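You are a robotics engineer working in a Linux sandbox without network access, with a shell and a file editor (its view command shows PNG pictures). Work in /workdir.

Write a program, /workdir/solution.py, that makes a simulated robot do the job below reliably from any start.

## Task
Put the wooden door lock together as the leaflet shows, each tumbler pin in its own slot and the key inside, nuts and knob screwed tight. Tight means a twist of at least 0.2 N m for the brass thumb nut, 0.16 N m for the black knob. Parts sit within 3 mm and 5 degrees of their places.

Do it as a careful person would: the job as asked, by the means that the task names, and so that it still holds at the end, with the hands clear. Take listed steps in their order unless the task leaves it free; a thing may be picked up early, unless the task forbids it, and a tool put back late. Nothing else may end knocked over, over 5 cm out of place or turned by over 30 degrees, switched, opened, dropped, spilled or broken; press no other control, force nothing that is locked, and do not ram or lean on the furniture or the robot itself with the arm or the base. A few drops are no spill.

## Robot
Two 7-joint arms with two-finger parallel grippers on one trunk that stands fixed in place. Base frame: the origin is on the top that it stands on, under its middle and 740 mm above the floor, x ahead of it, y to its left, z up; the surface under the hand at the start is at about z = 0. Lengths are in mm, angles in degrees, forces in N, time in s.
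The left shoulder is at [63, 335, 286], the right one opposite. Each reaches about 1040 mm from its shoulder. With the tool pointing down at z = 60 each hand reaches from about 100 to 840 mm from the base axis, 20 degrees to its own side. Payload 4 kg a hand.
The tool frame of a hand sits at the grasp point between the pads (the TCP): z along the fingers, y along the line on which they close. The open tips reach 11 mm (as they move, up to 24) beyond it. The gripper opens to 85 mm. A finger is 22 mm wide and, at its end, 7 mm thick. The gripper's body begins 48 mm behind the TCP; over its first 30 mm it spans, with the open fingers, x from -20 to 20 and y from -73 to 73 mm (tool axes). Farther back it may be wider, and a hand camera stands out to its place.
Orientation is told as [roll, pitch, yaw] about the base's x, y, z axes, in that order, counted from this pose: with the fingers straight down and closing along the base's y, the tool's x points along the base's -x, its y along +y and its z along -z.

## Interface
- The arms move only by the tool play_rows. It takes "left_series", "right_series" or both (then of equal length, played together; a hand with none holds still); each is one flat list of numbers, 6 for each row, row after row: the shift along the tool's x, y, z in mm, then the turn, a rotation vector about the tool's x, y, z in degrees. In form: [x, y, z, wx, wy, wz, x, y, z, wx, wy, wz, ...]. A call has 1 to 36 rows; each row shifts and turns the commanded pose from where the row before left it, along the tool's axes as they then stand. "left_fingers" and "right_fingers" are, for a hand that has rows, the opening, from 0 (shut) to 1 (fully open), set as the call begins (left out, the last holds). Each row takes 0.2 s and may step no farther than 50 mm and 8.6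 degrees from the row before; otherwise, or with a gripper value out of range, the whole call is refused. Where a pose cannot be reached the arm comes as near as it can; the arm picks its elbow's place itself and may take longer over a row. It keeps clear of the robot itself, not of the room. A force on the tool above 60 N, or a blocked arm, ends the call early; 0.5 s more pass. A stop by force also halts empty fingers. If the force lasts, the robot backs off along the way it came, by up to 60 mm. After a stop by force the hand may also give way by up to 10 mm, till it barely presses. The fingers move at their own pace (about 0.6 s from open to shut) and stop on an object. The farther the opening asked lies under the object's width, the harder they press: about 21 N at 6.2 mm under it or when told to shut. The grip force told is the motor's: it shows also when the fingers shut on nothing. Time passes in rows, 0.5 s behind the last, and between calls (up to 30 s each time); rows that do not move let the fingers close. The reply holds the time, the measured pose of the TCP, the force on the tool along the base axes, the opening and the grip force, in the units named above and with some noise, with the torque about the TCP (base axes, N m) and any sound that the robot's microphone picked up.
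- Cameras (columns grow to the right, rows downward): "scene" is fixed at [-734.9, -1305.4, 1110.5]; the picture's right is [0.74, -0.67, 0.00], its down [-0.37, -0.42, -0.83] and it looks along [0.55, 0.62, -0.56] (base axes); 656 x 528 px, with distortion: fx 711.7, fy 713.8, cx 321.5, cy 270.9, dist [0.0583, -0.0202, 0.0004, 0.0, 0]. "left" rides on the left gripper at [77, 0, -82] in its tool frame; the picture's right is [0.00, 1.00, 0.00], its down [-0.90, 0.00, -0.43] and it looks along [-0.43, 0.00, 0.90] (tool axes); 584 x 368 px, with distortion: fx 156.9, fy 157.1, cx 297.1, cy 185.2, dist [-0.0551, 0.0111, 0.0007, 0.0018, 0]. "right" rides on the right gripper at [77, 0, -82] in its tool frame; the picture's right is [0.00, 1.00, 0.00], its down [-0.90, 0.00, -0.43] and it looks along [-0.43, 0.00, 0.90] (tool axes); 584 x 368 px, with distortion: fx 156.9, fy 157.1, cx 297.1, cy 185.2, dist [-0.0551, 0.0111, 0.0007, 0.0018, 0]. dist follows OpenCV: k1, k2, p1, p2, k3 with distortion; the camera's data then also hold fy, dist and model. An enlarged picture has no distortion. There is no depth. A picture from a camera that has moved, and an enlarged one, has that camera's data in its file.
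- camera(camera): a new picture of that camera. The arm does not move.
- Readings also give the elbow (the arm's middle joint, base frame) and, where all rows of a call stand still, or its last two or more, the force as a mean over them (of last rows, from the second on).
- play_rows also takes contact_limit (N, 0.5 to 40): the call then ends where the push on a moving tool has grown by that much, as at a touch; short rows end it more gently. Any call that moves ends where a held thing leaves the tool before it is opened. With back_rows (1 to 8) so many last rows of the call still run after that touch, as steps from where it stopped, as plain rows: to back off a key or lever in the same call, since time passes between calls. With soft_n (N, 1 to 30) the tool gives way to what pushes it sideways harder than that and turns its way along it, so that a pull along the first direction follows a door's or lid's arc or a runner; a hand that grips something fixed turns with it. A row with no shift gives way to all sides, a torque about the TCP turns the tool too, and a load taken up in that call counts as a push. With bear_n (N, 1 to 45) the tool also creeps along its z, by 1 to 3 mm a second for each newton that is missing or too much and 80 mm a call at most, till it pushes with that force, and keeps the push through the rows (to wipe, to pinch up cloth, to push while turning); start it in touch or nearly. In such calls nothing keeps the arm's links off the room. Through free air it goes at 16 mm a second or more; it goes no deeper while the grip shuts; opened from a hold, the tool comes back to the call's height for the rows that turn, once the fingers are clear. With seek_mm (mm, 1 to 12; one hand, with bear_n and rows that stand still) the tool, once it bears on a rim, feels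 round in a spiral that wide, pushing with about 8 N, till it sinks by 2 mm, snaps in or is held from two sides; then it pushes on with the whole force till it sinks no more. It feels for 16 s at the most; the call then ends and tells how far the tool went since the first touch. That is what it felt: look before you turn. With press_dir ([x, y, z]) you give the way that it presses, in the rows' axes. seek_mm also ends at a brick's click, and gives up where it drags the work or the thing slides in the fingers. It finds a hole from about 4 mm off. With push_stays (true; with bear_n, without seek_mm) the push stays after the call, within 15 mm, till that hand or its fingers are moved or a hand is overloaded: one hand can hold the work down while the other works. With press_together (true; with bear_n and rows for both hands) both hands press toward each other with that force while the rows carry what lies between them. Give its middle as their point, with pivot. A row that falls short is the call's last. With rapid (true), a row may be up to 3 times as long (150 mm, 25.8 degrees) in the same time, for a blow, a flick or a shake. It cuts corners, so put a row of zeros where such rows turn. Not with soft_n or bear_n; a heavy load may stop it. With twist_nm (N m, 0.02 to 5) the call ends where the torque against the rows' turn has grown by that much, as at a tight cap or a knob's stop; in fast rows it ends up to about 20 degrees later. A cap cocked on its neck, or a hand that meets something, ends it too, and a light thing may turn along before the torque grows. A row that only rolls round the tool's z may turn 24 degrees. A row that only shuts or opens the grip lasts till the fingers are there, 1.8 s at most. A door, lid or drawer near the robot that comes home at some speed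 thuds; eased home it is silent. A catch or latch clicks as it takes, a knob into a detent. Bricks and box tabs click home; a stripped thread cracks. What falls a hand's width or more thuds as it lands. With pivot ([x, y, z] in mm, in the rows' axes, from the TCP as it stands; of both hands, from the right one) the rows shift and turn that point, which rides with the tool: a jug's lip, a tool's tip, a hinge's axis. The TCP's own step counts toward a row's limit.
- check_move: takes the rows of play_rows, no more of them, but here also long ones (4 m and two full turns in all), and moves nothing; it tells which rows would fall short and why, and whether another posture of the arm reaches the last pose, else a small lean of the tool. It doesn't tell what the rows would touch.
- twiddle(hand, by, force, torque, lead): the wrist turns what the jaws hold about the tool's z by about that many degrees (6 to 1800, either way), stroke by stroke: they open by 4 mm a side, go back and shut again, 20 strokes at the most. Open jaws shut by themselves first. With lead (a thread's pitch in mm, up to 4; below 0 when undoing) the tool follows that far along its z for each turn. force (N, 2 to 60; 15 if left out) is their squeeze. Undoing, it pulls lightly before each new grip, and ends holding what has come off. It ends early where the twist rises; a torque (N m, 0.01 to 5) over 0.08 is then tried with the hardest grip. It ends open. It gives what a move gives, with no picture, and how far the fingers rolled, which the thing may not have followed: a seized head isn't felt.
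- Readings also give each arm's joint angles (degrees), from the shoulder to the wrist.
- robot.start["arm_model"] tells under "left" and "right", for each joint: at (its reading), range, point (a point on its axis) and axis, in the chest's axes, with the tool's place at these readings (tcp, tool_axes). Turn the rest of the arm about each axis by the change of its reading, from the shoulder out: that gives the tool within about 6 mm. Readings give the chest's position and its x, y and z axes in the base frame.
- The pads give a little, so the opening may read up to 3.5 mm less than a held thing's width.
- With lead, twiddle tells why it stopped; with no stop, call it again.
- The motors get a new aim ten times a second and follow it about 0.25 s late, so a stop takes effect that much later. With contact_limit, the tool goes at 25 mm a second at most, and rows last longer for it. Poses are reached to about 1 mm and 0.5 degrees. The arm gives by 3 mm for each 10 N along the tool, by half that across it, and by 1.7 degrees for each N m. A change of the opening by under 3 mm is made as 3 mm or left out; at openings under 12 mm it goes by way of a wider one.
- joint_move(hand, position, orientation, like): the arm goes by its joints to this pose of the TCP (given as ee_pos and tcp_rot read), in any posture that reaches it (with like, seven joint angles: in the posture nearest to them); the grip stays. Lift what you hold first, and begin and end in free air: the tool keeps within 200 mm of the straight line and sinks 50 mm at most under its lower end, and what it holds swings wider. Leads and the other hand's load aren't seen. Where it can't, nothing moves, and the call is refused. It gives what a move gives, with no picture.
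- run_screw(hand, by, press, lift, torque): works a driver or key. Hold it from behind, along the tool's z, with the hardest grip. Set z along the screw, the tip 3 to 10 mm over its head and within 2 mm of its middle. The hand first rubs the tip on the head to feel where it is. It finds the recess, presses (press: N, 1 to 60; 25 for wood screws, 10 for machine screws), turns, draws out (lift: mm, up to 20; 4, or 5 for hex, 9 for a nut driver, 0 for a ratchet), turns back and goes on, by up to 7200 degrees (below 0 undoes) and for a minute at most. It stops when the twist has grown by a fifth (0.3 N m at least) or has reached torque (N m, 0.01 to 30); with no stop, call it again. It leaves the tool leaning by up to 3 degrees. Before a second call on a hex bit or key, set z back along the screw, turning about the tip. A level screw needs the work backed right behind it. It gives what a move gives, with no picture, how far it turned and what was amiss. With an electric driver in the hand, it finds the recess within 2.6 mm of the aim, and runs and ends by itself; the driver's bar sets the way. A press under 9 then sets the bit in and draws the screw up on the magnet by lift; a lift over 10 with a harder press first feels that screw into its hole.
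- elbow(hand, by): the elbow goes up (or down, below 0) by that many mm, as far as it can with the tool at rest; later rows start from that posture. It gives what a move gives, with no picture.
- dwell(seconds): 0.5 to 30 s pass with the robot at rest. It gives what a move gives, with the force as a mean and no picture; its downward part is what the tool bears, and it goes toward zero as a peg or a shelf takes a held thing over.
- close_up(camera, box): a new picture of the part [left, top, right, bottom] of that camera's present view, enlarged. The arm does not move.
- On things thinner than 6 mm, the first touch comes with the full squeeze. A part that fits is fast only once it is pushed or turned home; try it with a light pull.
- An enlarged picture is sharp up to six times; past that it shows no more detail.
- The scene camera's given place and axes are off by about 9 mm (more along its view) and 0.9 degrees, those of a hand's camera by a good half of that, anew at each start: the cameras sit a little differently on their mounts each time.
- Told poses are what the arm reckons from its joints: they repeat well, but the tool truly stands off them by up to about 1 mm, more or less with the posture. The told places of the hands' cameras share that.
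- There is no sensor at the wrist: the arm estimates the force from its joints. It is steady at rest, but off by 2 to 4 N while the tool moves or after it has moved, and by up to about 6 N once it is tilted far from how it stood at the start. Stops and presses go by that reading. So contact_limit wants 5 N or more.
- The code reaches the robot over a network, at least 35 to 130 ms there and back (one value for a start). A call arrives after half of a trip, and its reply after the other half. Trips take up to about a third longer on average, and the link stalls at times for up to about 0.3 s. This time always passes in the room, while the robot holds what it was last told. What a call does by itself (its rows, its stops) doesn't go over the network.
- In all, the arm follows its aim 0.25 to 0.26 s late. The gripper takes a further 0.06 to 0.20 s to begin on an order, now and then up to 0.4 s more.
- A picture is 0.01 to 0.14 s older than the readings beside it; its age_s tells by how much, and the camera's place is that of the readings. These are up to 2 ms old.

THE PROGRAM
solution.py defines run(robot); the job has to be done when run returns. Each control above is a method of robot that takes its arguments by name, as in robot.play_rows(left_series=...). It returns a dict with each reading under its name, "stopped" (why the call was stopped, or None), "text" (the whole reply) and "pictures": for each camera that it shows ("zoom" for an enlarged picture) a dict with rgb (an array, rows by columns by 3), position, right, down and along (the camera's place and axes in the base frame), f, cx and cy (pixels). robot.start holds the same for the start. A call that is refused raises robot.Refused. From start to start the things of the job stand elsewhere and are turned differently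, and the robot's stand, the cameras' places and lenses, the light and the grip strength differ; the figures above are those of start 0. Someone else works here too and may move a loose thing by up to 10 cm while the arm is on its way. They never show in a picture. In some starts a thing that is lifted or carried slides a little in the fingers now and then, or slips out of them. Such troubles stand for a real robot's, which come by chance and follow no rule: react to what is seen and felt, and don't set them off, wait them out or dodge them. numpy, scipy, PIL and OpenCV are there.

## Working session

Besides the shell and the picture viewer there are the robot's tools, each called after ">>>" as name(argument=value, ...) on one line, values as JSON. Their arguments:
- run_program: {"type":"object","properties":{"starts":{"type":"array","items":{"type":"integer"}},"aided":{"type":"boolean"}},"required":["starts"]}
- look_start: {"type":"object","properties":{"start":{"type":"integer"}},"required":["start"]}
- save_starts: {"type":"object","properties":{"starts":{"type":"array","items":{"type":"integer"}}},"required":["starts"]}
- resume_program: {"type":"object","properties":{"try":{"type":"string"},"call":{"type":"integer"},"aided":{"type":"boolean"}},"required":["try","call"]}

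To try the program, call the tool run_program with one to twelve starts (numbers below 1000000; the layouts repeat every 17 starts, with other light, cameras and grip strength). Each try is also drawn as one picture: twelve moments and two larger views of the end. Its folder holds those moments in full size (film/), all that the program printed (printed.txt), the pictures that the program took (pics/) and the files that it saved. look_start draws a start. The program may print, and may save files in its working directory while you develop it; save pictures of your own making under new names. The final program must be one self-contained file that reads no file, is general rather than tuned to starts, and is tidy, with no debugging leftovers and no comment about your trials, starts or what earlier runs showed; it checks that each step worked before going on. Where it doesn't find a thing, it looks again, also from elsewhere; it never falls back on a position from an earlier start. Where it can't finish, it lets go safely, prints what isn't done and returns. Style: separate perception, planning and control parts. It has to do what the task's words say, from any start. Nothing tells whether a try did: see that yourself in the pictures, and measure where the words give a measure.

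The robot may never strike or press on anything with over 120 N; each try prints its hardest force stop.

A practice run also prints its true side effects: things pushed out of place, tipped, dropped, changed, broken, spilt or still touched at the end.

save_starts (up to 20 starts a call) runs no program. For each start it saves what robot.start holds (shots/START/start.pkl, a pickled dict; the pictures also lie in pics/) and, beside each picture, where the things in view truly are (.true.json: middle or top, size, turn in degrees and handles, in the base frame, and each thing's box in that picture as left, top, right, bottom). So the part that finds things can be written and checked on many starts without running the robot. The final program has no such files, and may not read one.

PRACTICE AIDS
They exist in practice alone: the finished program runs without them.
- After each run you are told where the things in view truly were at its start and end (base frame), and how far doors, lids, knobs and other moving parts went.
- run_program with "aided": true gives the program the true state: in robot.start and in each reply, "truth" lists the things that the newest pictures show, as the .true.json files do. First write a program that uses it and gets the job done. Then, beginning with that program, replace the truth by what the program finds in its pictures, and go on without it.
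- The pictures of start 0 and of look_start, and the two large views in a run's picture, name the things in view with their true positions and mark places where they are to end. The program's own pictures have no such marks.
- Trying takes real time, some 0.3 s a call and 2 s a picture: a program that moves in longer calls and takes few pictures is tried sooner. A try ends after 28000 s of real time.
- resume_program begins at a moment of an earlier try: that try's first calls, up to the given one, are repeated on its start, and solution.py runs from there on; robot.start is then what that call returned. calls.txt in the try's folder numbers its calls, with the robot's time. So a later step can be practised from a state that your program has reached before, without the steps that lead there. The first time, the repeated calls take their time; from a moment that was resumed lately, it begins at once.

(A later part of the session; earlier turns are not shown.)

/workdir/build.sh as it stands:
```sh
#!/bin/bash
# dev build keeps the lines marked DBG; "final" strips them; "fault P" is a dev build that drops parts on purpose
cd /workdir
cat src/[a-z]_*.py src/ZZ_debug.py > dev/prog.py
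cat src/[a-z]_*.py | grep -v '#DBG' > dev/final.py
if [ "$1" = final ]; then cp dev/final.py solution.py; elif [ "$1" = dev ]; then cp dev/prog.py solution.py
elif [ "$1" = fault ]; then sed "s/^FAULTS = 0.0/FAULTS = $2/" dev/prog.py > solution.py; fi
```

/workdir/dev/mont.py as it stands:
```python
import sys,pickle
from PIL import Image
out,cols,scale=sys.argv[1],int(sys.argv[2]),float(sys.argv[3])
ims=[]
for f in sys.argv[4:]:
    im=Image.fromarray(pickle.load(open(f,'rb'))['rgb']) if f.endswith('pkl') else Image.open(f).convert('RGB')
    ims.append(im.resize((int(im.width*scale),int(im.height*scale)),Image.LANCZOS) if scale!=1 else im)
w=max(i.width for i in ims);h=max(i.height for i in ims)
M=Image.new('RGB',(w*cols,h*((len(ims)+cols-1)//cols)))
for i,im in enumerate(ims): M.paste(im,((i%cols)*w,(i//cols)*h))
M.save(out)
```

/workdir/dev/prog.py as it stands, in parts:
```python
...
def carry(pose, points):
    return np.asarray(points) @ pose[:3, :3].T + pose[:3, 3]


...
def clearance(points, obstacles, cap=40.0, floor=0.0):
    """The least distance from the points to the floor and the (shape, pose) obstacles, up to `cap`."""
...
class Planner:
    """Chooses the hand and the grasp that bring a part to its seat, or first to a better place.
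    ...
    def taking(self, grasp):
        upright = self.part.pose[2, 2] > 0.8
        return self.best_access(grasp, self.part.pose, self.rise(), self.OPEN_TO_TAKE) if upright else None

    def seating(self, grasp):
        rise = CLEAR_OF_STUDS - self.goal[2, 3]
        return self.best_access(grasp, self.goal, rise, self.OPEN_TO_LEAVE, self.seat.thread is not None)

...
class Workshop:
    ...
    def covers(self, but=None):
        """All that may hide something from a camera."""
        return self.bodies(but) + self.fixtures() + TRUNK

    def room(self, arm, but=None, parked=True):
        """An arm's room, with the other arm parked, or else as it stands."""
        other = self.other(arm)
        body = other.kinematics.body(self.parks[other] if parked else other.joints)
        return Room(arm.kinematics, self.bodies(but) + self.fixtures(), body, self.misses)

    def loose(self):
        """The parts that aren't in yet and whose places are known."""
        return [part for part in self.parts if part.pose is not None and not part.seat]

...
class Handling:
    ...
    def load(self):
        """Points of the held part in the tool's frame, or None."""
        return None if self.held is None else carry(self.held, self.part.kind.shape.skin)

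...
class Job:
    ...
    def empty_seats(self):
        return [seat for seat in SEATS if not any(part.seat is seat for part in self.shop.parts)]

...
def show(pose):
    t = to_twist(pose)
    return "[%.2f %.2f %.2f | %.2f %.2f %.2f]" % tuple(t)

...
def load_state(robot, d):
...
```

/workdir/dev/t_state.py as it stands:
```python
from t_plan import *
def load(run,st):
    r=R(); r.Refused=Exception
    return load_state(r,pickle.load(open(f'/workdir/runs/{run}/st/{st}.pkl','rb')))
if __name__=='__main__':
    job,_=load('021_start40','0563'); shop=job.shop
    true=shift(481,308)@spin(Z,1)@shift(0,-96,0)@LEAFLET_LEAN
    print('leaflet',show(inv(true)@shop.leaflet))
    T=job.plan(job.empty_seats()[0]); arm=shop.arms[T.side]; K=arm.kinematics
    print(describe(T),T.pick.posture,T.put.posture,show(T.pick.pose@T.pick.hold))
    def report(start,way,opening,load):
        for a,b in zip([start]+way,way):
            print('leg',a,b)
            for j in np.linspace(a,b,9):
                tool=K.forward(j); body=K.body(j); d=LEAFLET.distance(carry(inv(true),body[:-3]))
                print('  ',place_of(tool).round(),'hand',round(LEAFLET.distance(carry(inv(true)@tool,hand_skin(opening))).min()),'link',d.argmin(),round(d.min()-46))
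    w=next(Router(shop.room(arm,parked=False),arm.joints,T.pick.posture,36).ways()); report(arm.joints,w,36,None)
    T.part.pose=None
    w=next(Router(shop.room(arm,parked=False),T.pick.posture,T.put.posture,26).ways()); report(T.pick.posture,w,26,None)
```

View /workdir/runs/038_start110/film.png

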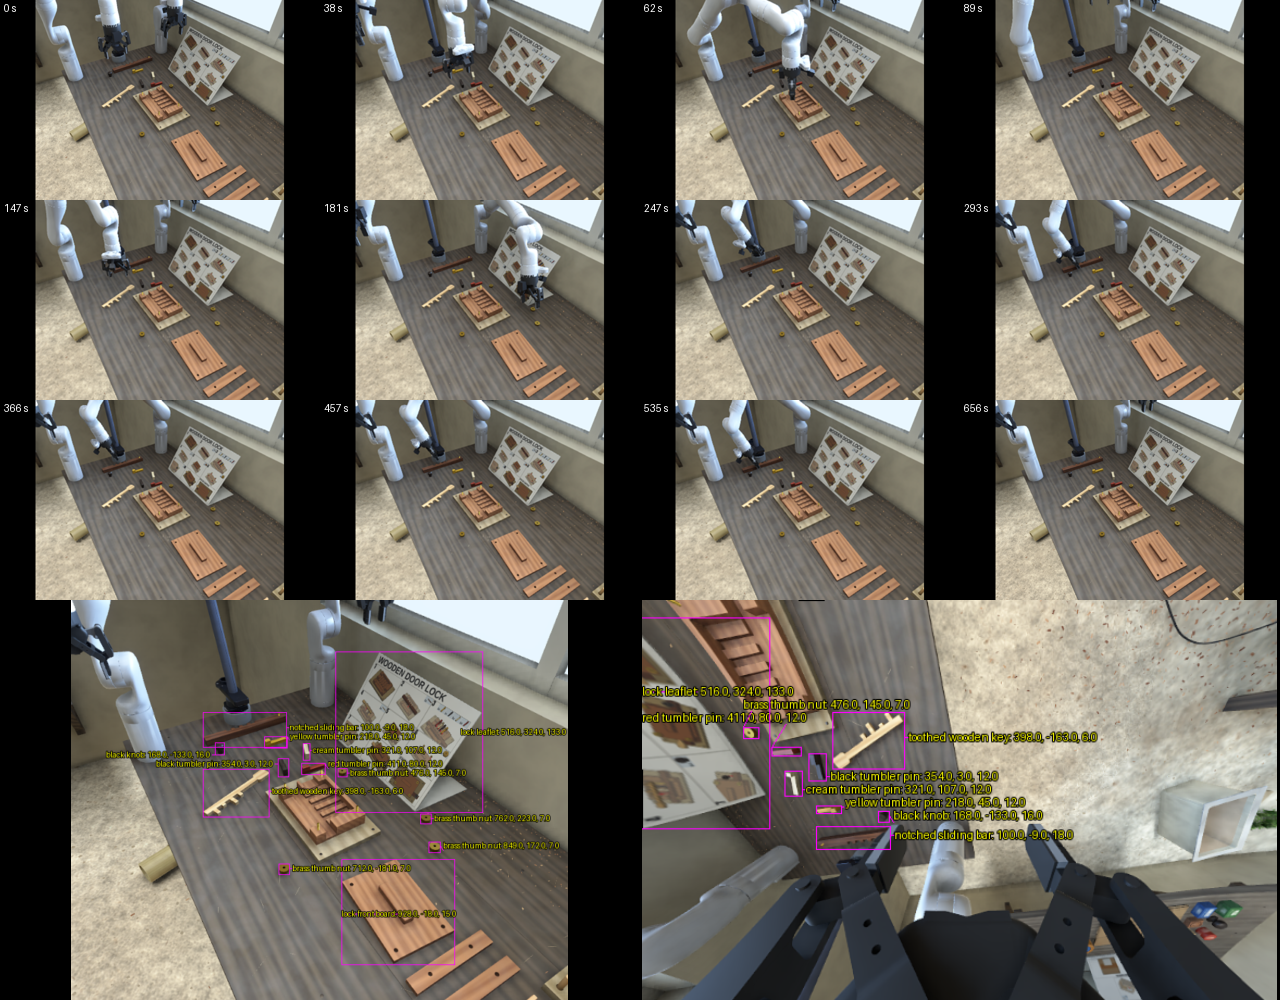

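```bash
cd /workdir; ls runs/038_start110/st | head -30; cat dev/mkresume.py; ls dev/*.py; cat > dev/t_110.py <<'EOF'
from common import *
class Dummy:
    class Refused(Exception): pass
d=pickle.load(open(sys.argv[1],'rb'))
job,_=load_state(Dummy(),d); shop=job.shop
seat=job.empty_seats()[0]; part=next(p for p in shop.loose() if p.kind is seat.kind)
print(show(part.pose))
joints={side:arm.joints for side,arm in shop.arms.items()}
rooms={side:shop.room(arm,part) for side,arm in shop.arms.items()}
P=Planner(rooms,joints,part,seat,shop.lock,shop.free_places)
pl=P.places(0); print(len(pl),'places'); 
for p in pl[:60]: print(show(p), round(clearance(carry(p,part.kind.shape.skin),shop.covers(part),70,-np.inf)))
print('taking',[(g.side,round(g.cost,1)) for g in P.grasps if P.taking(g)])
print('seating',[(g.side,round(g.cost,1)) for g in P.grasps if P.seating(g)])
for way in (Planner.direct,Planner.relay,Planner.skewed,Planner.righting):
    t0=time.time(); T=way(P); print(way.__name__, T and (T.side,T.cost,T.put and show(T.put.pose)), round(time.time()-t0,1))
EOF
cd dev; python t_110.py ../runs/038_start110/st/0089.pkl
```

```text
0058.pkl
0063h.pkl
0074.pkl
0089.pkl
0108.pkl
0126.pkl
0144.pkl
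0162.pkl
0180.pkl
0198.pkl
0216.pkl
0234.pkl
0252.pkl
0270.pkl
0288.pkl
0306.pkl
0324.pkl
0342.pkl
0360.pkl
0378.pkl
0396.pkl
# usage: mkresume.py RUN STATE [file with extra code that may use job, shop, scout, handling]
import sys,base64,subprocess,textwrap
subprocess.run('/workdir/build.sh')
blob=base64.b64encode(open(f'/workdir/runs/{sys.argv[1]}/st/{sys.argv[2]}.pkl','rb').read()).decode()
body=open(sys.argv[3]).read() if len(sys.argv)>3 else 'if handling: handling.back_out()\njob.assemble()\njob.withdraw()\n'
open('/workdir/solution.py','w').write(open('/workdir/dev/prog.py').read()+f'''

def run(robot):
    import base64
    job, handling = load_state(robot, pickle.loads(base64.b64decode("{blob}")))
    shop, scout = job.shop, job.scout
'''+textwrap.indent(body,'    '))
dev/base.py
dev/body_knob.py
dev/common.py
dev/e1.py
dev/e2.py
dev/ed.py
dev/final.py
dev/final_029.py
dev/final_036.py
dev/kin.py
dev/m_leaf.py
dev/m_leaf2.py
dev/m_lock.py
dev/m_parts.py
dev/meas.py
dev/mkresume.py
dev/mksynth.py
dev/mont.py
dev/names.py
dev/pic.py
dev/prog.py
dev/rel2.py
dev/review.py
dev/synth.py
dev/t.py
dev/t_100.py
dev/t_b61.py
dev/t_bench.py
dev/t_bench2.py
dev/t_black.py
dev/t_black2.py
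dev/t_blas.py
dev/t_board.py
dev/t_chain.py
dev/t_cmp.py
dev/t_col.py
dev/t_crop.py
dev/t_dbg.py
dev/t_drop.py
dev/t_false.py
dev/t_find.py
dev/t_find2.py
dev/t_first.py
dev/t_g2.py
dev/t_gap.py
dev/t_gauge.py
dev/t_held.py
dev/t_key.py
dev/t_knob.py
dev/t_leaf.py
dev/t_lock.py
dev/t_param.py
dev/t_perch.py
dev/t_plan.py
dev/t_r67.py
dev/t_rank.py
dev/t_relief.py
dev/t_roll.py
dev/t_route.py
dev/t_route2.py
dev/t_state.py
dev/t_stereo.py
dev/t_sup.py
dev/t_syn.py
dev/t_tint.py
dev/t_top.py
dev/t_tumble.py
dev/t_view.py
dev/t_way.py
dev/tri.py
dev/v.py
dev/x_torque.py
[80.67 -19.62 0.00 | 0.00 0.00 94.33]
48 places
[135.33 95.30 -0.05 | 0.00 0.00 89.98] 54
[135.33 95.30 -0.05 | -0.00 -0.00 -90.02] 54
[660.34 130.13 -0.04 | 0.00 0.00 -0.02] 21
[660.34 130.13 -0.04 | 0.00 0.00 179.98] 21
[660.35 165.13 -0.04 | 0.00 0.00 -0.02] 22
[660.35 165.13 -0.04 | 0.00 0.00 179.98] 22
[275.27 -79.74 -0.04 | 0.00 0.00 89.98] 24
[275.27 -79.74 -0.04 | -0.00 -0.00 -90.02] 24
[275.26 -114.74 -0.04 | 0.00 0.00 89.98] 24
[275.26 -114.74 -0.04 | -0.00 -0.00 -90.02] 24
[275.25 -149.74 -0.04 | 0.00 0.00 89.98] 25
[275.25 -149.74 -0.04 | -0.00 -0.00 -90.02] 25
[240.27 -79.73 -0.05 | 0.00 0.00 134.98] 26
[240.27 -79.73 -0.05 | 0.00 0.00 -45.02] 26
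[275.35 165.26 -0.05 | 0.00 0.00 -0.02] 23
[275.35 165.26 -0.05 | 0.00 0.00 179.98] 22
[240.26 -114.73 -0.04 | 0.00 0.00 134.98] 35
[240.26 -114.73 -0.04 | 0.00 0.00 -45.02] 35
[205.28 -44.72 -0.05 | 0.00 0.00 134.98] 26
[205.28 -44.72 -0.05 | 0.00 0.00 -45.02] 26
[240.35 165.27 -0.05 | 0.00 0.00 -0.02] 23
[240.35 165.27 -0.05 | 0.00 0.00 179.98] 22
[205.27 -79.72 -0.05 | 0.00 0.00 134.98] 27
[205.27 -79.72 -0.05 | 0.00 0.00 -45.02] 27
[170.32 60.29 -0.05 | 0.00 0.00 89.98] 26
[170.32 60.29 -0.05 | -0.00 -0.00 -90.02] 26
[170.33 95.29 -0.05 | 0.00 0.00 89.98] 25
[170.33 95.29 -0.05 | -0.00 -0.00 -90.02] 26
[170.34 130.29 -0.05 | 0.00 0.00 89.98] 26
[170.34 130.29 -0.05 | -0.00 -0.00 -90.02] 25
[135.32 60.30 -0.05 | 0.00 0.00 89.98] 32
[135.32 60.30 -0.05 | -0.00 -0.00 -90.02] 32
[135.34 130.30 -0.05 | 0.00 0.00 89.98] 28
[135.34 130.30 -0.05 | -0.00 -0.00 -90.02] 28
[100.29 -9.68 -0.05 | 0.00 0.00 89.98] 22
[100.29 -9.68 -0.05 | -0.00 -0.00 -90.02] 22
[100.31 25.32 -0.05 | 0.00 0.00 89.98] 22
[100.31 25.32 -0.05 | -0.00 -0.00 -90.02] 22
[100.28 -44.68 -0.05 | 0.00 0.00 89.98] 22
[100.28 -44.68 -0.05 | -0.00 -0.00 -90.02] 22
[100.32 60.32 -0.05 | 0.00 0.00 89.98] 23
[100.32 60.32 -0.05 | -0.00 -0.00 -90.02] 22
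[100.27 -79.68 -0.05 | 0.00 0.00 89.98] 22
[100.27 -79.68 -0.05 | -0.00 -0.00 -90.02] 23
[100.33 95.32 -0.05 | 0.00 0.00 89.98] 22
[100.33 95.32 -0.05 | -0.00 -0.00 -90.02] 23
[100.26 -114.68 -0.05 | 0.00 0.00 89.98] 20
[100.26 -114.68 -0.05 | -0.00 -0.00 -90.02] 20
taking []
seating [('left', 0.0), ('left', 0.0), ('left', 0.0), ('left', 0.0), ('right', 0.0), ('right', 0.0), ('right', 0.0), ('right', 0.0), ('left', 1.5), ('left', 1.5), ('left', 1.5), ('right', 1.5), ('right', 1.5), ('right', 1.5), ('right', 1.5), ('left', 1.5), ('left', 1.5), ('left', 1.5), ('right', 1.5), ('right', 1.5), ('right', 1.5), ('right', 1.5), ('left', 3.1), ('left', 3.1), ('right', 3.1), ('right', 3.1), ('left', 3.1), ('left', 3.1), ('right', 3.1), ('right', 3.1), ('left', 4.4), ('left', 4.4), ('right', 4.4), ('right', 4.4), ('left', 5.6), ('left', 5.6), ('right', 5.6), ('right', 5.6)]
direct None 0.0
relay None 0.0
skewed None 0.5
righting ('left', np.float64(25.211350024285533), '[100.29 -9.68 -0.05 | 0.00 0.00 89.98]') 0.6
```

```bash
cd /workdir/dev; for f in t_chain.py t_first.py t_plan.py t_tumble.py; do echo "== $f"; cat $f; done; ls ../shots | head -30
```

```text
== t_chain.py
from t_state import *
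def route(shop,arm,a,b,opening,load):
    t0=time.time(); w=next(Router(shop.room(arm),a,b,opening,load).ways(),None)
    return f"way {w and len(w)} top {w and max(arm.kinematics.forward(j)[2,3] for j in w):.0f} {time.time()-t0:.0f}s" if w else 'NO WAY'
def chain(job):
    shop=job.shop; seat=job.empty_seats()[0]; job.scout.recover=lambda *a:None
    for _ in range(6):
        t0=time.time(); T=job.plan(seat)
        if T is None: break
        arm=shop.arms[T.side]; t1=time.time()
        r1=route(shop,arm,arm.joints,T.pick.posture,85,None); pose,T.part.pose=T.part.pose,None
        r2=route(shop,arm,T.pick.posture,T.put.posture,T.width,carry(inv(T.pick.hold),T.part.kind.shape.skin)) if T.put else ''
        print(f"  {T.part.kind.name} {T.side[0]} t{lean(T.pick.pose@T.pick.hold):.0f}>{lean(T.put.pose@T.put.hold) if T.put else -1:.0f} w{T.width:.0f}+{T.pick.opening-T.width:.0f} L{np.degrees(np.arccos(np.clip((T.put or T.pick).pose[2,2],-1,1))):.0f} c{T.cost:.0f}|",place_of((T.put or T.pick).pose).round(),(T.put or T.pick).posture.round(),round(t1-t0),r1,'|',r2,flush=True)
        if T.seat: break
        shop.link.readings[T.side+'_joint angles']=(T.put or T.pick).posture
        shop.note_place(T.part,fallen(T.part.kind,(T.put or T.pick).pose))
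if __name__=='__main__':
    for run,st in zip(sys.argv[1::2],sys.argv[2::2]):
        print(run,st); chain(load(run,st)[0])
== t_first.py
from common import *
ims=[]
for run,t in (('022_start20','bar'),('022_start25','bar'),('022_start32','bar'),('022_start28','bar'),('022_start22','front board'),('022_start0','nut')):
    L=open(f'/workdir/runs/{run}/log.txt').read().split('\n')
    idx=[i for i,l in enumerate(L) if 'SETBACK' in l and ('INJ' in l or 'left the tool' in l)][-1]
    k=next(l for l in L[idx:] if 'kept' in l and 'wide' in l).split()[-1]
    d=pickle.load(open(f'/workdir/runs/{run}/k/{k}.pkl','rb')); P=[unpack(p) for p in d['pictures']]; print(run,L[idx][:60],k,len(P),d['place'])
    if len(P)>1:
        plan=[p for p in P]; tr=[x for x in d['truth'] if t in x['name']]
        c=np.array(tr[0]['centre']) if tr and t!='nut' else np.array([571,-221,13.]); P=sorted(P,key=lambda p:norm(p.project(c[None])[0]-p.lens.size/2))
    ims.append(P[0].rgb)
save(ims,3)
== t_plan.py
from common import *
import prog
prog.note=lambda *a:None
NAME={'notched sliding bar':'bar','toothed wooden key':'key','lock front board':'front board','brass thumb nut':'nut','black knob':'knob',**{c+' tumbler pin':c+' pin' for c in PINS}}
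LOCKS={0:(345,-240,-90),7:(345,-240,-90),11:(345,-240,-90),15:(345,260,-90),16:(296,-140,-90),4:(490,-5,0),1:(590,-5,0),5:(590,-5,0),6:(590,-5,0),8:(590,-5,0),13:(345,-190,-90)}
class R: pass
def make(s):
    r=R(); r.start=pickle.load(open(f'/workdir/shots/{s}/start.pkl','rb')); job=Job(r); shop=job.shop
    x,y,a=LOCKS.get(s,(345,-140,-90)); shop.lock=shift(x,y)@spin(Z,a)
    for t in truth(s):
        if t['name']=='lock leaflet' and norm(np.array(t['centre'][:2])-(x,y))<420: shop.leaflet=tpose(t)@shift(0,-96,0)@LEAFLET_LEAN
        if t['name'] in NAME:
            p=next(p for p in shop.parts if p.kind.name==NAME[t['name']] and p.pose is None); shop.note_place(p,tpose(t))
    for arm in shop.arms.values():
        shop.parks[arm]=shop.room(arm,parked=False).parking(carry(shop.lock,LOCK.corners))
    for arm in shop.arms.values():
        shop.link.readings[arm.side+'_joint angles']=shop.parks[arm]
    return job
def describe(T):
    skew=abs(wrap(2*(heading(T.pick.pose)-heading(T.part.pose))))/2 if T.part.kind.turns!=ROUND else 0
    tilt=lean(T.pick.pose@T.pick.hold)
    return f"{T.part.kind.name[:3]}:{T.side[0]}"+(f"t{tilt:.0f}" if tilt>1 else '')+(f"SKEW{skew:.0f}" if skew>1 else '')+('>' if T.seat is None else '')+('' if T.put is None else f"{sum(T.put.sweep)}" if T.put.sweep else '')+(f"(o{T.pick.opening-T.width:.0f})" if T.pick.opening-T.width<19 else '')+(f"(r{T.put.opening-T.width:.0f})" if T.put and T.put.opening-T.width<9 else '')
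if __name__=='__main__':
  for s in map(int,sys.argv[1:]):
    job=make(s); out=[]; t0=time.time()
    for seat in SEATS:
        for k in range(3):
            try: T=job.plan(seat)
            except Setback as e: out.append(f'!!{e}'); break
            except Exception as e: out.append(f'!!{type(e).__name__}'); break
            out.append(describe(T))
            T.part.pose=(T.put or T.pick).pose
            if T.seat: T.part.seat=seat; break
    print(s,f'{time.time()-t0:.0f}s',' '.join(out),flush=True)
== t_tumble.py
from common import *
import prog
WORD={"front board": "front board", "bar": "sliding bar", "key": "key", "nut": "nut", "knob": "knob"}
def load_wide(f):
    d=pickle.load(open(f,'rb')); P=[unpack(p) for p in d['pictures']]; kind=KINDS[d['kind']]
    covers=[]
    for b,dr,p in d['others']:
        s=next((s for s in [LOCK,LEAFLET]+[k.shape for k in KINDS.values()]+[t[0] for t in TRUNK] if s.boxes.shape==b.shape and s.drums.shape==dr.shape and np.allclose(s.boxes,b) and np.allclose(s.drums,dr)),None) or Shape(b.reshape(-1,6),dr)
        covers.append((s,p))
    w=WORD.get(kind.name,kind.name.replace(' pin',' tumbler'))
    return d,P,kind,covers,[t for t in d['truth'] or [] if w in t['name']]
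def tumbles(shape):
    k=np.arange(1500)+0.5; z=1-2*k/1500; a=k*2.39996; U=np.r_[np.eye(3)[::-1],-np.eye(3),np.c_[np.sqrt(1-z*z)*np.cos(a),np.sqrt(1-z*z)*np.sin(a),z]]
    C=shape.corners-shape.middle; H=U@C.T; kept=[]
    for i in np.argsort(np.ptp(H,axis=1)):
        if np.ptp(H[i])<115 and all(U[i]@U[j]<np.cos(np.radians(24)) or np.abs(H[i]-H[j]).max()>20 for j in kept): kept.append(i)
    out=[]
    for u in U[kept]:
        R=np.eye(4); R[:3,:3]=Rotation.align_vectors([Z],[u])[0].as_matrix(); out.append(R@shift(*-shape.core.mean(0)))
    return out
if __name__=='__main__':
  print({k:len(tumbles(v.shape)) for k,v in KINDS.items()})
  for f in sys.argv[1:]:
    d,P,kind,covers,T=load_wide(f'/workdir/runs/{f}_wide.pkl'); shape=kind.shape
    half=d['reach']+shape.radius; centre=shift(*d['place'][:2]); t0=time.time()
    plan=PlanView(P,centre,(-half,-half),(half,half),2.0,covers); leads=[]; n=0
    near=(norm(plan.places[:,:2]-d['place'][:2],axis=1)<d['reach']).reshape(plan.size)
    for att in tumbles(shape):
        low=-carry(att,shape.skin)[:,2].min()
        for h in np.arange(low+4,85,18):
            _,col,shown=plan.layer(np.round((h+8)/6)*6)
            allowed=near&(cv2.dilate((shown&(tint_misfit(col,kind.tint)<1.3)).astype(np.uint8),np.ones((3,3)))>0)
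            leads+=plan.search(shape,lifted(att,h),2,allowed,360,2); n+=1
    leads.sort(key=lambda s:-s.support); t1=time.time()
    res=[]
    for i,(g,sc) in enumerate(leads[:60]):
        s=fit(shape,g,P,UNBOUND,(8,5,3,1.5,0.7),covers,shift(*carry(g,shape.core).mean(0))); res.append((s.support,i,sc,s.pose))
    print(f,n,'hyp',round(t1-t0),round(time.time()-t1),'s truth',[(t['centre'],t['yaw'],t['tilt']) for t in T], 'cells',allowed.sum()//4)
    for sup,i,sc,p in sorted(res,key=lambda r:-r[0])[:5]: print('   %.2f rank %d sc %.2f'%(sup,i,sc),carry(p,shape.middle).round(),'yaw %.0f tilt %.0f'%(heading(p),np.degrees(np.arccos(p[2,2]))))
0
1
10
11
12
13
14
15
16
2
3
4
5
6
7
8
9
```

```bash
cd /workdir; grep -nE "PLAN|SETBACK|HUNT|HEARD|REFUSED|stopped" runs/038_start107/log.txt | grep -v "torque against" | cut -c1-200 | head -120
```

```text
26:  111.5 #41 PLAN bar right  tilt 0.0 (0, 0, 40, None) 2.26 50
50:  168.0 #66 PLAN red pin right  tilt 0.0 (0, 0, 20, None) 8.1 34
74:  204.1 #91 PLAN cream pin left  tilt 0.0 (0, 0, 18, None) 6.63 34
98:  241.8 #117 PLAN black pin left  tilt 0.0 (0, 0, 18, None) 5.51 34
122:  274.0 #142 PLAN yellow pin left  tilt 0.0 (0, 0, 18, None) 6.35 34
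158:  306.8 #175 PLAN key right  tilt 0.0 (0, 0, 44, None) 9.65 40
196:  351.4 #210 PLAN front board right  tilt 35.0 (35, 0, 36, None) 16.93 46
220:  381.0 #235 PLAN nut left  tilt 0.0 (0, 0, np.float64(35.5), [120, 120]) 18.08 45.5
238:  427.8 #254   play left stopped in row 5 (left hand): the force on the tool changed by as much as was asked; the commanded pose now lies on the row's line, as far along as the tool got [-0.2, 0.1
247:  452.6 #266   play left stopped in row 7 (left hand): the torque grew by the amount asked; the commanded pose is now the measured one [0.6, -0.4, 0.0] [0.07, 0.08, -0.02] 25.1
255:  513.0 #322   play left stopped in row 11 (left hand): the torque grew by the amount asked; the commanded pose is now the measured one [-0.3, 1.5, 1.0] [-0.22, -0.15, 0.09] 24.1
268:  579.8 #364   play left stopped in row 8 (left hand): the torque grew by the amount asked; the commanded pose is now the measured one [-0.3, 0.7, 0.4] [0.02, -0.03, -0.38] 24.1
278:  630.7 #417 PLAN nut right  tilt 0.0 (0, 0, np.float64(35.5), [120, 120]) 18.71 45.5
296:  673.0 #436   play right stopped in row 6 (right hand): the force on the tool changed by as much as was asked; the commanded pose now lies on the row's line, as far along as the tool got [-0.1, 0
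321:  786.1 #485   play right stopped in row 8 (right hand): the torque grew by the amount asked; the commanded pose is now the measured one [-0.8, 1.3, 0.2] [-0.19, -0.07, -0.16] 24.1
333:  862.2 #568 PLAN nut left  tilt 0.0 (0, 0, np.float64(35.5), [120, 120]) 20.85 45.5
338:  892.7 #575 SETBACK Setback('the nut has been moved') [624.40 109.40 25.90 | -127.28 127.28 0.22] 45.5
341:  899.3 #581 HUNT nut [624.74 108.71 7.12 | 0.04 0.01 -0.00] 0.87 []
342:  899.3 #581 PLAN nut left  tilt 0.0 (0, 0, np.float64(35.5), [120, 120]) 19.36 45.5
347:  919.9 #587 SETBACK Setback('the nut has been moved') [625.10 108.90 25.70 | -127.28 127.28 0.22] 45.2
350:  926.4 #593 HUNT nut [624.55 108.56 7.13 | 0.03 0.01 -0.06] 0.88 []
351:  926.4 #593 PLAN nut left  tilt 12.0 (12, 0, np.float64(35.5), [120, 108]) 23.65 45.5
369:  959.2 #611   play left stopped in row 5 (left hand): the force on the tool changed by as much as was asked; the commanded pose now lies on the row's line, as far along as the tool got [1.3, 0.0,
380:  991.5 #625   play left stopped in row 7 (left hand): the torque grew by the amount asked; the commanded pose is now the measured one [0.6, -2.0, 1.3] [0.26, -0.07, -0.03] 24.1
387: 1042.2 #677   play left stopped in row 13 (left hand): the torque grew by the amount asked; the commanded pose is now the measured one [1.5, 0.6, 1.5] [0.13, 0.01, -0.06] 24.1
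394: 1087.0 #704   play left stopped in row 19 (left hand): the torque grew by the amount asked; the commanded pose is now the measured one [-0.6, -0.4, 0.8] [-0.15, -0.2, 0.0] 24.1
398: 1114.7 #725   play left stopped in row 19 (left hand): the torque grew by the amount asked; the commanded pose is now the measured one [0.6, 0.2, 0.5] [0.04, -0.2, 0.01] 26.1
408: 1176.7 #758   play left stopped in row 10 (left hand): the torque grew by the amount asked; the commanded pose is now the measured one [0.4, -0.9, 1.3] [0.09, 0.01, 0.09] 24.1
415: 1214.5 #785   play left stopped in row 3 (left hand): the torque grew by the amount asked; the commanded pose is now the measured one [-0.7, 0.1, -0.8] [0.03, -0.23, -0.1] 24.1
419: 1236.1 #806   play left stopped in row 11 (left hand): the torque grew by the amount asked; the commanded pose is now the measured one [1.8, -0.6, -0.3] [0.24, -0.12, -0.09] 26.1
429: 1284.5 #859 PLAN nut left  tilt 35.0 (35, 0, np.float64(35.5), [120, 120]) 28.22 45.5
447: 1303.4 #876   play left stopped in row 6 (left hand): the force on the tool changed by as much as was asked; the commanded pose now lies on the row's line, as far along as the tool got [1.1, 0.8,
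452: 1307.9 #878   play left stopped in row 12 (left hand): the arm was blocked (upper arm on something outside); the commanded pose is now the measured one [-4.6, 1.1, -5.2] [0.01, 0.06, 0.17] 26.1
460: 1364.3 #931   play left stopped in row 29 (left hand): the arm was blocked (upper arm on something outside); the commanded pose is now the measured one [-4.2, 3.1, -2.0] [0.03, -0.24, -0.24] 24.1
466: 1396.4 #954   play left stopped in row 29 (left hand): the arm was blocked (upper arm on something outside); the commanded pose is now the measured one [-1.2, 1.2, 1.3] [-0.2, -0.16, -0.06] 24.1
470: 1425.7 #975   play left stopped in row 29 (left hand): the arm was blocked (upper arm on something outside); the commanded pose is now the measured one [-4.4, 1.5, 0.7] [-0.25, -0.18, -0.09] 24.1
476: 1453.8 #998   play left stopped in row 7 (left hand): the torque grew by the amount asked; the commanded pose is now the measured one [0.5, -1.6, 2.0] [0.16, 0.01, 0.11] 24.1
483: 1498.0 #1025   play left stopped in row 28 (left hand): the torque grew by the amount asked; the commanded pose is now the measured one [-1.2, -0.1, -0.4] [-0.26, -0.06, -0.16] 24.1
488: 1529.0 #1047   play left stopped in row 29 (left hand): the arm was blocked (upper arm on something outside); the commanded pose is now the measured one [-2.2, -1.3, 0.4] [-0.2, 0.04, -0.13] 24.1
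497: 1578.5 #1076   play left stopped in row 28 (left hand): the torque grew by the amount asked; the commanded pose is now the measured one [0.8, -1.0, 1.4] [-0.12, -0.2, -0.07] 24.4
508: 1635.3 #1130 PLAN knob right  tilt 12.0 (12, 0, np.float64(38.0), [60, 72]) 37.56 48.0
527: 1668.1 #1152   play right stopped in row 4 (right hand): the force on the tool changed by as much as was asked; the commanded pose now lies on the row's line, as far along as the tool got [2.5, 1
543: 1690.3 #1162   play right stopped in row 4 (right hand): the force on the tool changed by as much as was asked; the commanded pose now lies on the row's line, as far along as the tool got [1.0, -
559: 1712.5 #1172   play right stopped in row 5 (right hand): the force on the tool changed by as much as was asked; the commanded pose now lies on the row's line, as far along as the tool got [1.8, 1
575: 1734.9 #1182   play right stopped in row 6 (right hand): the force on the tool changed by as much as was asked; the commanded pose now lies on the row's line, as far along as the tool got [3.0, 2
591: 1757.0 #1192   play right stopped in row 4 (right hand): the force on the tool changed by as much as was asked; the commanded pose now lies on the row's line, as far along as the tool got [2.2, 1
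607: 1778.5 #1202   play right stopped in row 1 (right hand): the force on the tool changed by as much as was asked; the commanded pose now lies on the row's line, as far along as the tool got [3.4, -
613: 1795.0 #1205 SETBACK Setback("the knob doesn't go in") [718.10 -42.60 92.50 | -115.39 -36.90 -102.06] 28.1
614: 1811.4 #1208   play right stopped in row 5 (right hand): the force on the tool changed by as much as was asked; the commanded pose now lies on the row's line, as far along as the tool got [3.1, 3
651: 1873.0 #1247 HUNT knob [799.51 -62.56 62.18 | 7.57 4.50 122.82] 0.89 []
652: 1873.0 #1247 PLAN knob right relay tilt 18.16 (25, 0, np.float64(38.0), None) 43.95 48.0
664: 1899.8 #1265 PLAN knob right  tilt 12.0 (12, 0, np.float64(38.0), [60, 72]) 34.61 48.0
682: 1918.5 #1282   play right stopped in row 5 (right hand): the force on the tool changed by as much as was asked; the commanded pose now lies on the row's line, as far along as the tool got [-0.4, 
684: 1927.5 #1283   seek stopped in row 2 (right hand): it sank and bears again, or is held from two sides; the commanded pose is now the measured one [-3.03 -1.50 -4.96 | 0.00 0.00 0.00] [1.5, 1.4, 0
705: 2001.9 #1320   play right stopped in row 10 (right hand): the torque grew by the amount asked; the commanded pose is now the measured one [-1.2, 3.9, 0.5] [-0.34, 0.07, -0.01] 27.7
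712: 2049.2 #1372   play right stopped in row 3 (right hand): the torque grew by the amount asked; the commanded pose is now the measured one [0.8, 1.1, 0.6] [-0.2, 0.13, 0.27] 27.7
716: 2068.2 #1393   play right stopped in row 3 (right hand): the torque grew by the amount asked; the commanded pose is now the measured one [1.1, 1.6, 0.6] [-0.23, -0.08, 0.19] 27.1
720: 2088.5 #1414   play right stopped in row 3 (right hand): the torque grew by the amount asked; the commanded pose is now the measured one [0.2, 0.6, 0.1] [0.12, -0.13, 0.19] 27.1
730: 2141.7 #1469   play right stopped in row 4 (right hand): the torque grew by the amount asked; the commanded pose is now the measured one [2.1, 0.7, 0.6] [0.04, 0.05, 0.1] 28.1
744: 2216.7 #1534   play right stopped in row 3 (right hand): the torque grew by the amount asked; the commanded pose is now the measured one [1.3, 0.2, 0.6] [-0.14, 0.12, 0.1] 28.1
748: 2235.9 #1555   play right stopped in row 4 (right hand): the torque grew by the amount asked; the commanded pose is now the measured one [0.3, 0.3, 0.2] [0.03, -0.1, 0.28] 27.7
765: 2313.4 #1601   play right stopped in row 13 (right hand): the torque grew by the amount asked; the commanded pose is now the measured one [0.0, 2.1, -1.0] [0.0, -0.16, -0.24] 27.7
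```

View /workdir/runs/038_start107/film.png

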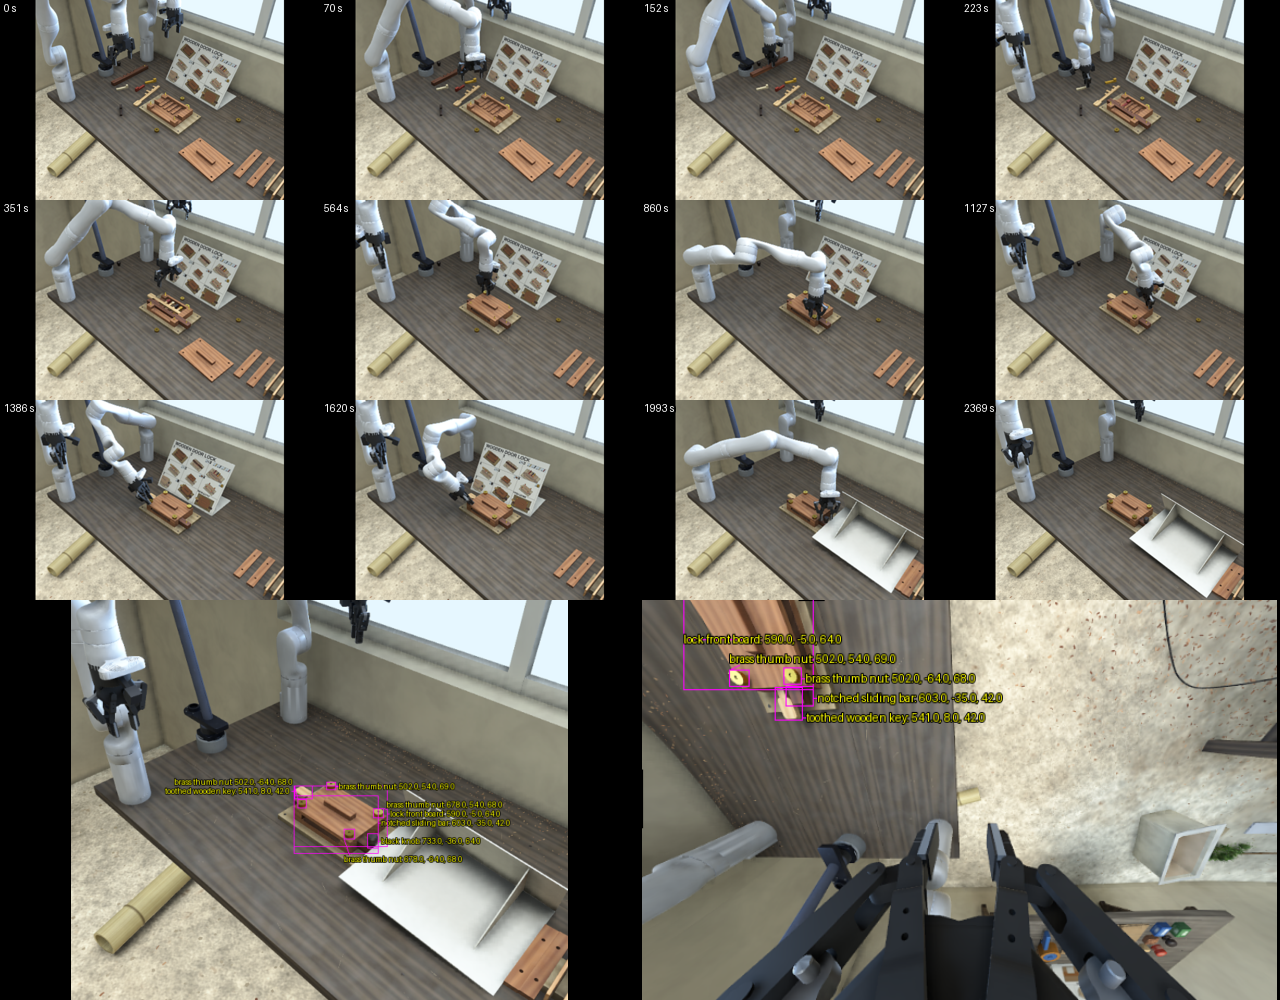

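```bash
cd /workdir; sed -n '429,470p;497,530p' runs/038_start107/log.txt | cut -c1-260; ls runs/038_start107/film; sed -n 1125,1145p runs/038_start107/calls.txt; cat dev/pic.py
```

```text
 1284.5 #859 PLAN nut left  tilt 35.0 (35, 0, np.float64(35.5), [120, 120]) 28.22 45.5
 1288.9 #862 resting nut [-1.22 -0.97 0.23 | -0.00 -0.01 0.00] 0.98
 1288.9 #862 kept 111_resting
 1292.4 #865 resting nut [-0.11 0.09 0.35 | 0.00 -0.02 -0.00] 1.0
 1292.4 #865 kept 112_resting
 1293.6 #866 gripped 26.1 39.0
 1295.2 #868 held nut [-0.11 0.11 -0.07 | 0.00 0.01 0.00] 1.0 26.1
 1295.2 #868 kept 113_held
 1299.0 #870 held nut [0.01 0.04 -0.05 | 0.00 0.01 0.01] 1.0 26.1
 1299.0 #870 kept 114_held
 1299.0 #871 lockfit [-0.80 -0.66 -0.13 | 0.03 0.03 -0.01] 0.74
 1299.0 #871 kept 115_lockfit
 1299.0 #871 off [-0.26 -0.90 31.25 | -0.01 -0.15 -0.07]
 1300.4 #873 held nut [0.05 -0.01 -0.05 | 0.00 0.01 0.01] 1.0 26.1
 1300.4 #873 kept 116_held
 1300.4 #874 lockfit [-0.87 -0.70 0.08 | 0.02 0.00 -0.01] 0.72
 1300.4 #874 kept 117_lockfit
 1300.4 #874 off [-0.03 -0.57 15.23 | -0.01 -0.16 -0.08]
 1303.4 #876   play left stopped in row 6 (left hand): the force on the tool changed by as much as was asked; the commanded pose now lies on the row's line, as far along as the tool got [1.1, 0.8, 1.8] [0.14, 0.19, 0.07] 26.1
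 1303.4 #876 down True [0.39 -0.14 6.33 | -0.01 -0.16 -0.08] [1.1, 0.8, 1.8]
 1303.4 #877 held nut [0.03 0.00 -0.01 | 0.01 0.01 0.01] 1.0 26.1
 1303.4 #877 kept 118_held
 1303.4 #877 seated [0.37 -0.14 6.35 | -0.02 -0.15 -0.09]
 1307.9 #878   play left stopped in row 12 (left hand): the arm was blocked (upper arm on something outside); the commanded pose is now the measured one [-4.6, 1.1, -5.2] [0.01, 0.06, 0.17] 26.1
 1307.9 #878 stroke 80 True 6.13
 1310.3 #880   home_in [0.57 -0.85 -4.15 | 0.49 -0.30 0.16]
 1325.8 #894    felt -0.007 sd 0.069 [-0.08  0.06 -0.08  0.04 -0.15 -0.06  0.05  0.09  0.01 -0.03  0.04  0.03] 0.1 35.0
 1327.5 #896   home_in [-4.54 1.25 2.28 | 0.23 -0.80 0.24]
 1339.5 #910    felt -0.019 sd 0.107 [ 0.01 -0.18 -0.12 -0.04 -0.12 -0.07 -0.01  0.08  0.    0.17 -0.12  0.16] 0.1 35.0
 1353.0 #926    felt -0.008 sd 0.116 [-0.15 -0.05 -0.1  -0.18 -0.06 -0.11  0.14  0.06 -0.02  0.19  0.13  0.05] 39.0 35.0
 1353.0 #926 GAUGE 0.006 nut 6.13  peak 0.107
 1364.3 #931   play left stopped in row 29 (left hand): the arm was blocked (upper arm on something outside); the commanded pose is now the measured one [-4.2, 3.1, -2.0] [0.03, -0.24, -0.24] 24.1
 1364.3 #931 stroke 233 True 5.35
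 1366.6 #933   home_in [3.04 -1.58 -6.31 | 0.06 -0.70 0.49]
 1384.0 #948    felt -0.080 sd 0.098 [-0.07 -0.23 -0.26 -0.08  0.03  0.01 -0.2  -0.05 -0.07 -0.06  0.07 -0.03] 38.5 35.0
 1384.0 #948 GAUGE -0.067 nut 5.35  peak -0.011
 1386.5 #950   home_in [-5.53 -0.65 5.35 | 0.71 -0.60 0.14]
 1396.4 #954   play left stopped in row 29 (left hand): the arm was blocked (upper arm on something outside); the commanded pose is now the measured one [-1.2, 1.2, 1.3] [-0.2, -0.16, -0.06] 24.1
 1396.4 #954 stroke 223 True 4.6
 1414.4 #970    felt -0.024 sd 0.064 [-0.13 -0.06 -0.04  0.01 -0.05 -0.01 -0.11  0.05  0.06 -0.03 -0.06  0.09] 38.9 35.0
 1414.4 #970 GAUGE -0.010 nut 4.6  peak 0.026
 1425.7 #975   play left stopped in row 29 (left hand): the arm was blocked (upper arm on something outside); the commanded pose is now the measured one [-4.4, 1.5, 0.7] [-0.25, -0.18, -0.09] 24.1
 1578.5 #1076   play left stopped in row 28 (left hand): the torque grew by the amount asked; the commanded pose is now the measured one [0.8, -1.0, 1.4] [-0.12, -0.2, -0.07] 24.4
 1578.5 #1076 stroke 219 True -0.09
 1598.8 #1092    felt 0.159 sd 0.224 [ 0.29 -0.07  0.09  0.16 -0.07  0.09 -0.1  -0.14  0.3   0.56  0.52  0.26] 38.5 35.0
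 1598.8 #1092 GAUGE 0.172 nut -0.09  peak 0.422
 1601.4 #1094   home_in [-1.06 0.95 0.05 | -0.19 -0.10 0.42]
 1616.0 #1109    felt 0.172 sd 0.216 [ 0.29  0.27  0.02  0.08  0.1   0.   -0.14  0.04 -0.05  0.52  0.52  0.43] 38.8 35.0
 1616.0 #1109 GAUGE 0.185 nut -0.09  peak 0.366
 1630.4 #1125    felt 0.196 sd 0.259 [ 0.33  0.22  0.19  0.03  0.22 -0.01  0.04 -0.13 -0.2   0.39  0.61  0.66] 38.6 35.0
 1630.4 #1125 GAUGE 0.209 nut -0.09  peak 0.377
 1635.3 #1130 CHECK nut [-0.02 -0.62 0.82 | 0.01 -0.01 -0.00] 0.98
 1635.3 #1130 kept 119_check
 1635.3 #1130 PLAN knob right  tilt 12.0 (12, 0, np.float64(38.0), [60, 72]) 37.56 48.0
 1649.8 #1135 resting knob [1.04 -0.41 -0.40 | -0.07 0.01 0.02] 0.97
 1649.8 #1135 kept 120_resting
 1653.2 #1138 resting knob [0.04 -0.15 -0.66 | 0.13 0.12 -0.54] 0.83
 1653.2 #1138 kept 121_resting
 1655.0 #1139 gripped 28.1 39.0
 1656.5 #1141 held knob [-0.15 0.16 0.02 | -0.04 0.16 -0.02] 0.97 28.1
 1656.5 #1141 kept 122_held
 1656.5 #1141   way 4
 1664.3 #1146 held knob [-0.45 0.02 0.72 | 0.06 2.28 0.02] 0.99 28.1
 1664.3 #1146 kept 123_held
 1664.3 #1147 lockfit [-0.49 0.97 0.04 | 0.00 0.01 -0.05] 0.09
 1664.3 #1147 kept 124_lockfit
 1664.3 #1147 off [0.10 1.25 44.43 | -0.11 2.54 -0.26]
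 1665.7 #1149 held knob [0.24 -0.02 -0.18 | 0.01 -2.01 0.01] 0.98 28.1
 1665.7 #1149 kept 125_held
 1665.7 #1150 lockfit [0.34 1.44 -0.06 | -0.00 -0.00 -0.23] 0.1
 1665.7 #1150 kept 126_lockfit
 1665.7 #1150 off [-0.16 -0.45 23.73 | -0.04 -1.67 -0.28]
 1668.1 #1152   play right stopped in row 4 (right hand): the force on the tool changed by as much as was asked; the commanded pose now lies on the row's line, as far along as the tool got [2.5, 1.7, 2.0] [-0.17, 0.3, 0.11] 28.1
 1668.1 #1152 down True [-0.52 -1.00 23.43 | 0.06 0.33 -0.00] [2.5, 1.7, 2.0]
 1685.3 #1153   seek None [0.14 2.54 8.11 | 0.00 0.00 0.00] [-0.9, -1.0, 11.4] ["right joints allow a turn about the tool's z of: [200.0, -180.0]", 'the right tool went since the first touch: [0.3, 1.8, -0.5]', 'hardest press of base, trunk or arm so far: 70 N
 1685.3 #1154 held knob [0.93 0.04 -0.35 | -0.02 -8.58 -0.02] 0.91 28.1
00_0s.png
01_70s.png
02_152s.png
03_223s.png
04_351s.png
05_564s.png
06_860s.png
07_1127s.png
08_1386s.png
09_1620s.png
10_1993s.png
11_2369s.png
1125 1630.4 s play_rows
1126 1631.3 s play_rows
1127 1633.0 s play_rows
1128 1634.4 s play_rows
1129 1635.3 s play_rows
1130 1635.4 s close_up
1131 1642.1 s joint_move
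1132 1645.3 s joint_move
1133 1648.7 s joint_move
1134 1649.8 s play_rows
1135 1649.9 s close_up
1136 1650.9 s play_rows
1137 1653.2 s play_rows
1138 1653.3 s close_up
1139 1655.0 s play_rows
1140 1656.5 s play_rows
1141 1656.6 s close_up
1142 1658.0 s joint_move
1143 1659.8 s joint_move
1144 1662.2 s joint_move
1145 1664.3 s joint_move
# usage: pic.py OUT COLS SCALE RUN call [call ...]   (pictures by call number)
import sys,glob,subprocess,re
def pics(run):
    calls=[l.split() for l in open(f'/workdir/runs/{run}/calls.txt')]
    calls=[int(c[0]) for c in calls if c[3] in ('camera','close_up')]
    files=sorted((f for f in glob.glob(f'/workdir/runs/{run}/pics/*.png') if '/000_' not in f), key=lambda f:int(re.findall(r'/(\d+)_[a-z]+.png',f)[0]))
    assert len(calls)==len(files),(len(calls),len(files))
    return dict(zip(calls,files))
if __name__=='__main__':
    P=pics(sys.argv[4])
    subprocess.run(['python','/workdir/dev/mont.py',*sys.argv[1:4],*[P[int(c)] for c in sys.argv[5:]]])
```

```bash
cd /workdir; python dev/pic.py /workdir/pics/a.png 3 0.8 038_start107 1130 1135 1138 1141 1146 1147; python dev/mont.py /workdir/pics/b.png 2 1 runs/038_start107/film/08_1386s.png runs/038_start107/film/09_1620s.png; grep -n "hardest" runs/038_start107/log.txt | cut -c1-600 | head -3
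```

```text
529: 1685.3 #1153   seek None [0.14 2.54 8.11 | 0.00 0.00 0.00] [-0.9, -1.0, 11.4] ["right joints allow a turn about the tool's z of: [200.0, -180.0]", 'the right tool went since the first touch: [0.3, 1.8, -0.5]', 'hardest press of base, trunk or arm so far: 70 N']
545: 1707.5 #1163   seek None [2.16 1.56 5.15 | 0.00 0.00 0.00] [3.3, -0.8, 9.2] ["right joints allow a turn about the tool's z of: [230.0, -220.0]", 'the right tool went since the first touch: [-1.3, -1.4, 0.0]', 'hardest press of base, trunk or arm so far: 70 N']
561: 1729.7 #1173   seek None [4.63 2.92 4.05 | 0.00 0.00 0.00] [3.4, 3.2, 9.4] ["right joints allow a turn about the tool's z of: [330.0, -330.0]", 'the right tool went since the first touch: [1.4, 0.4, -0.5]', 'hardest press of base, trunk or arm so far: 70 N']
```

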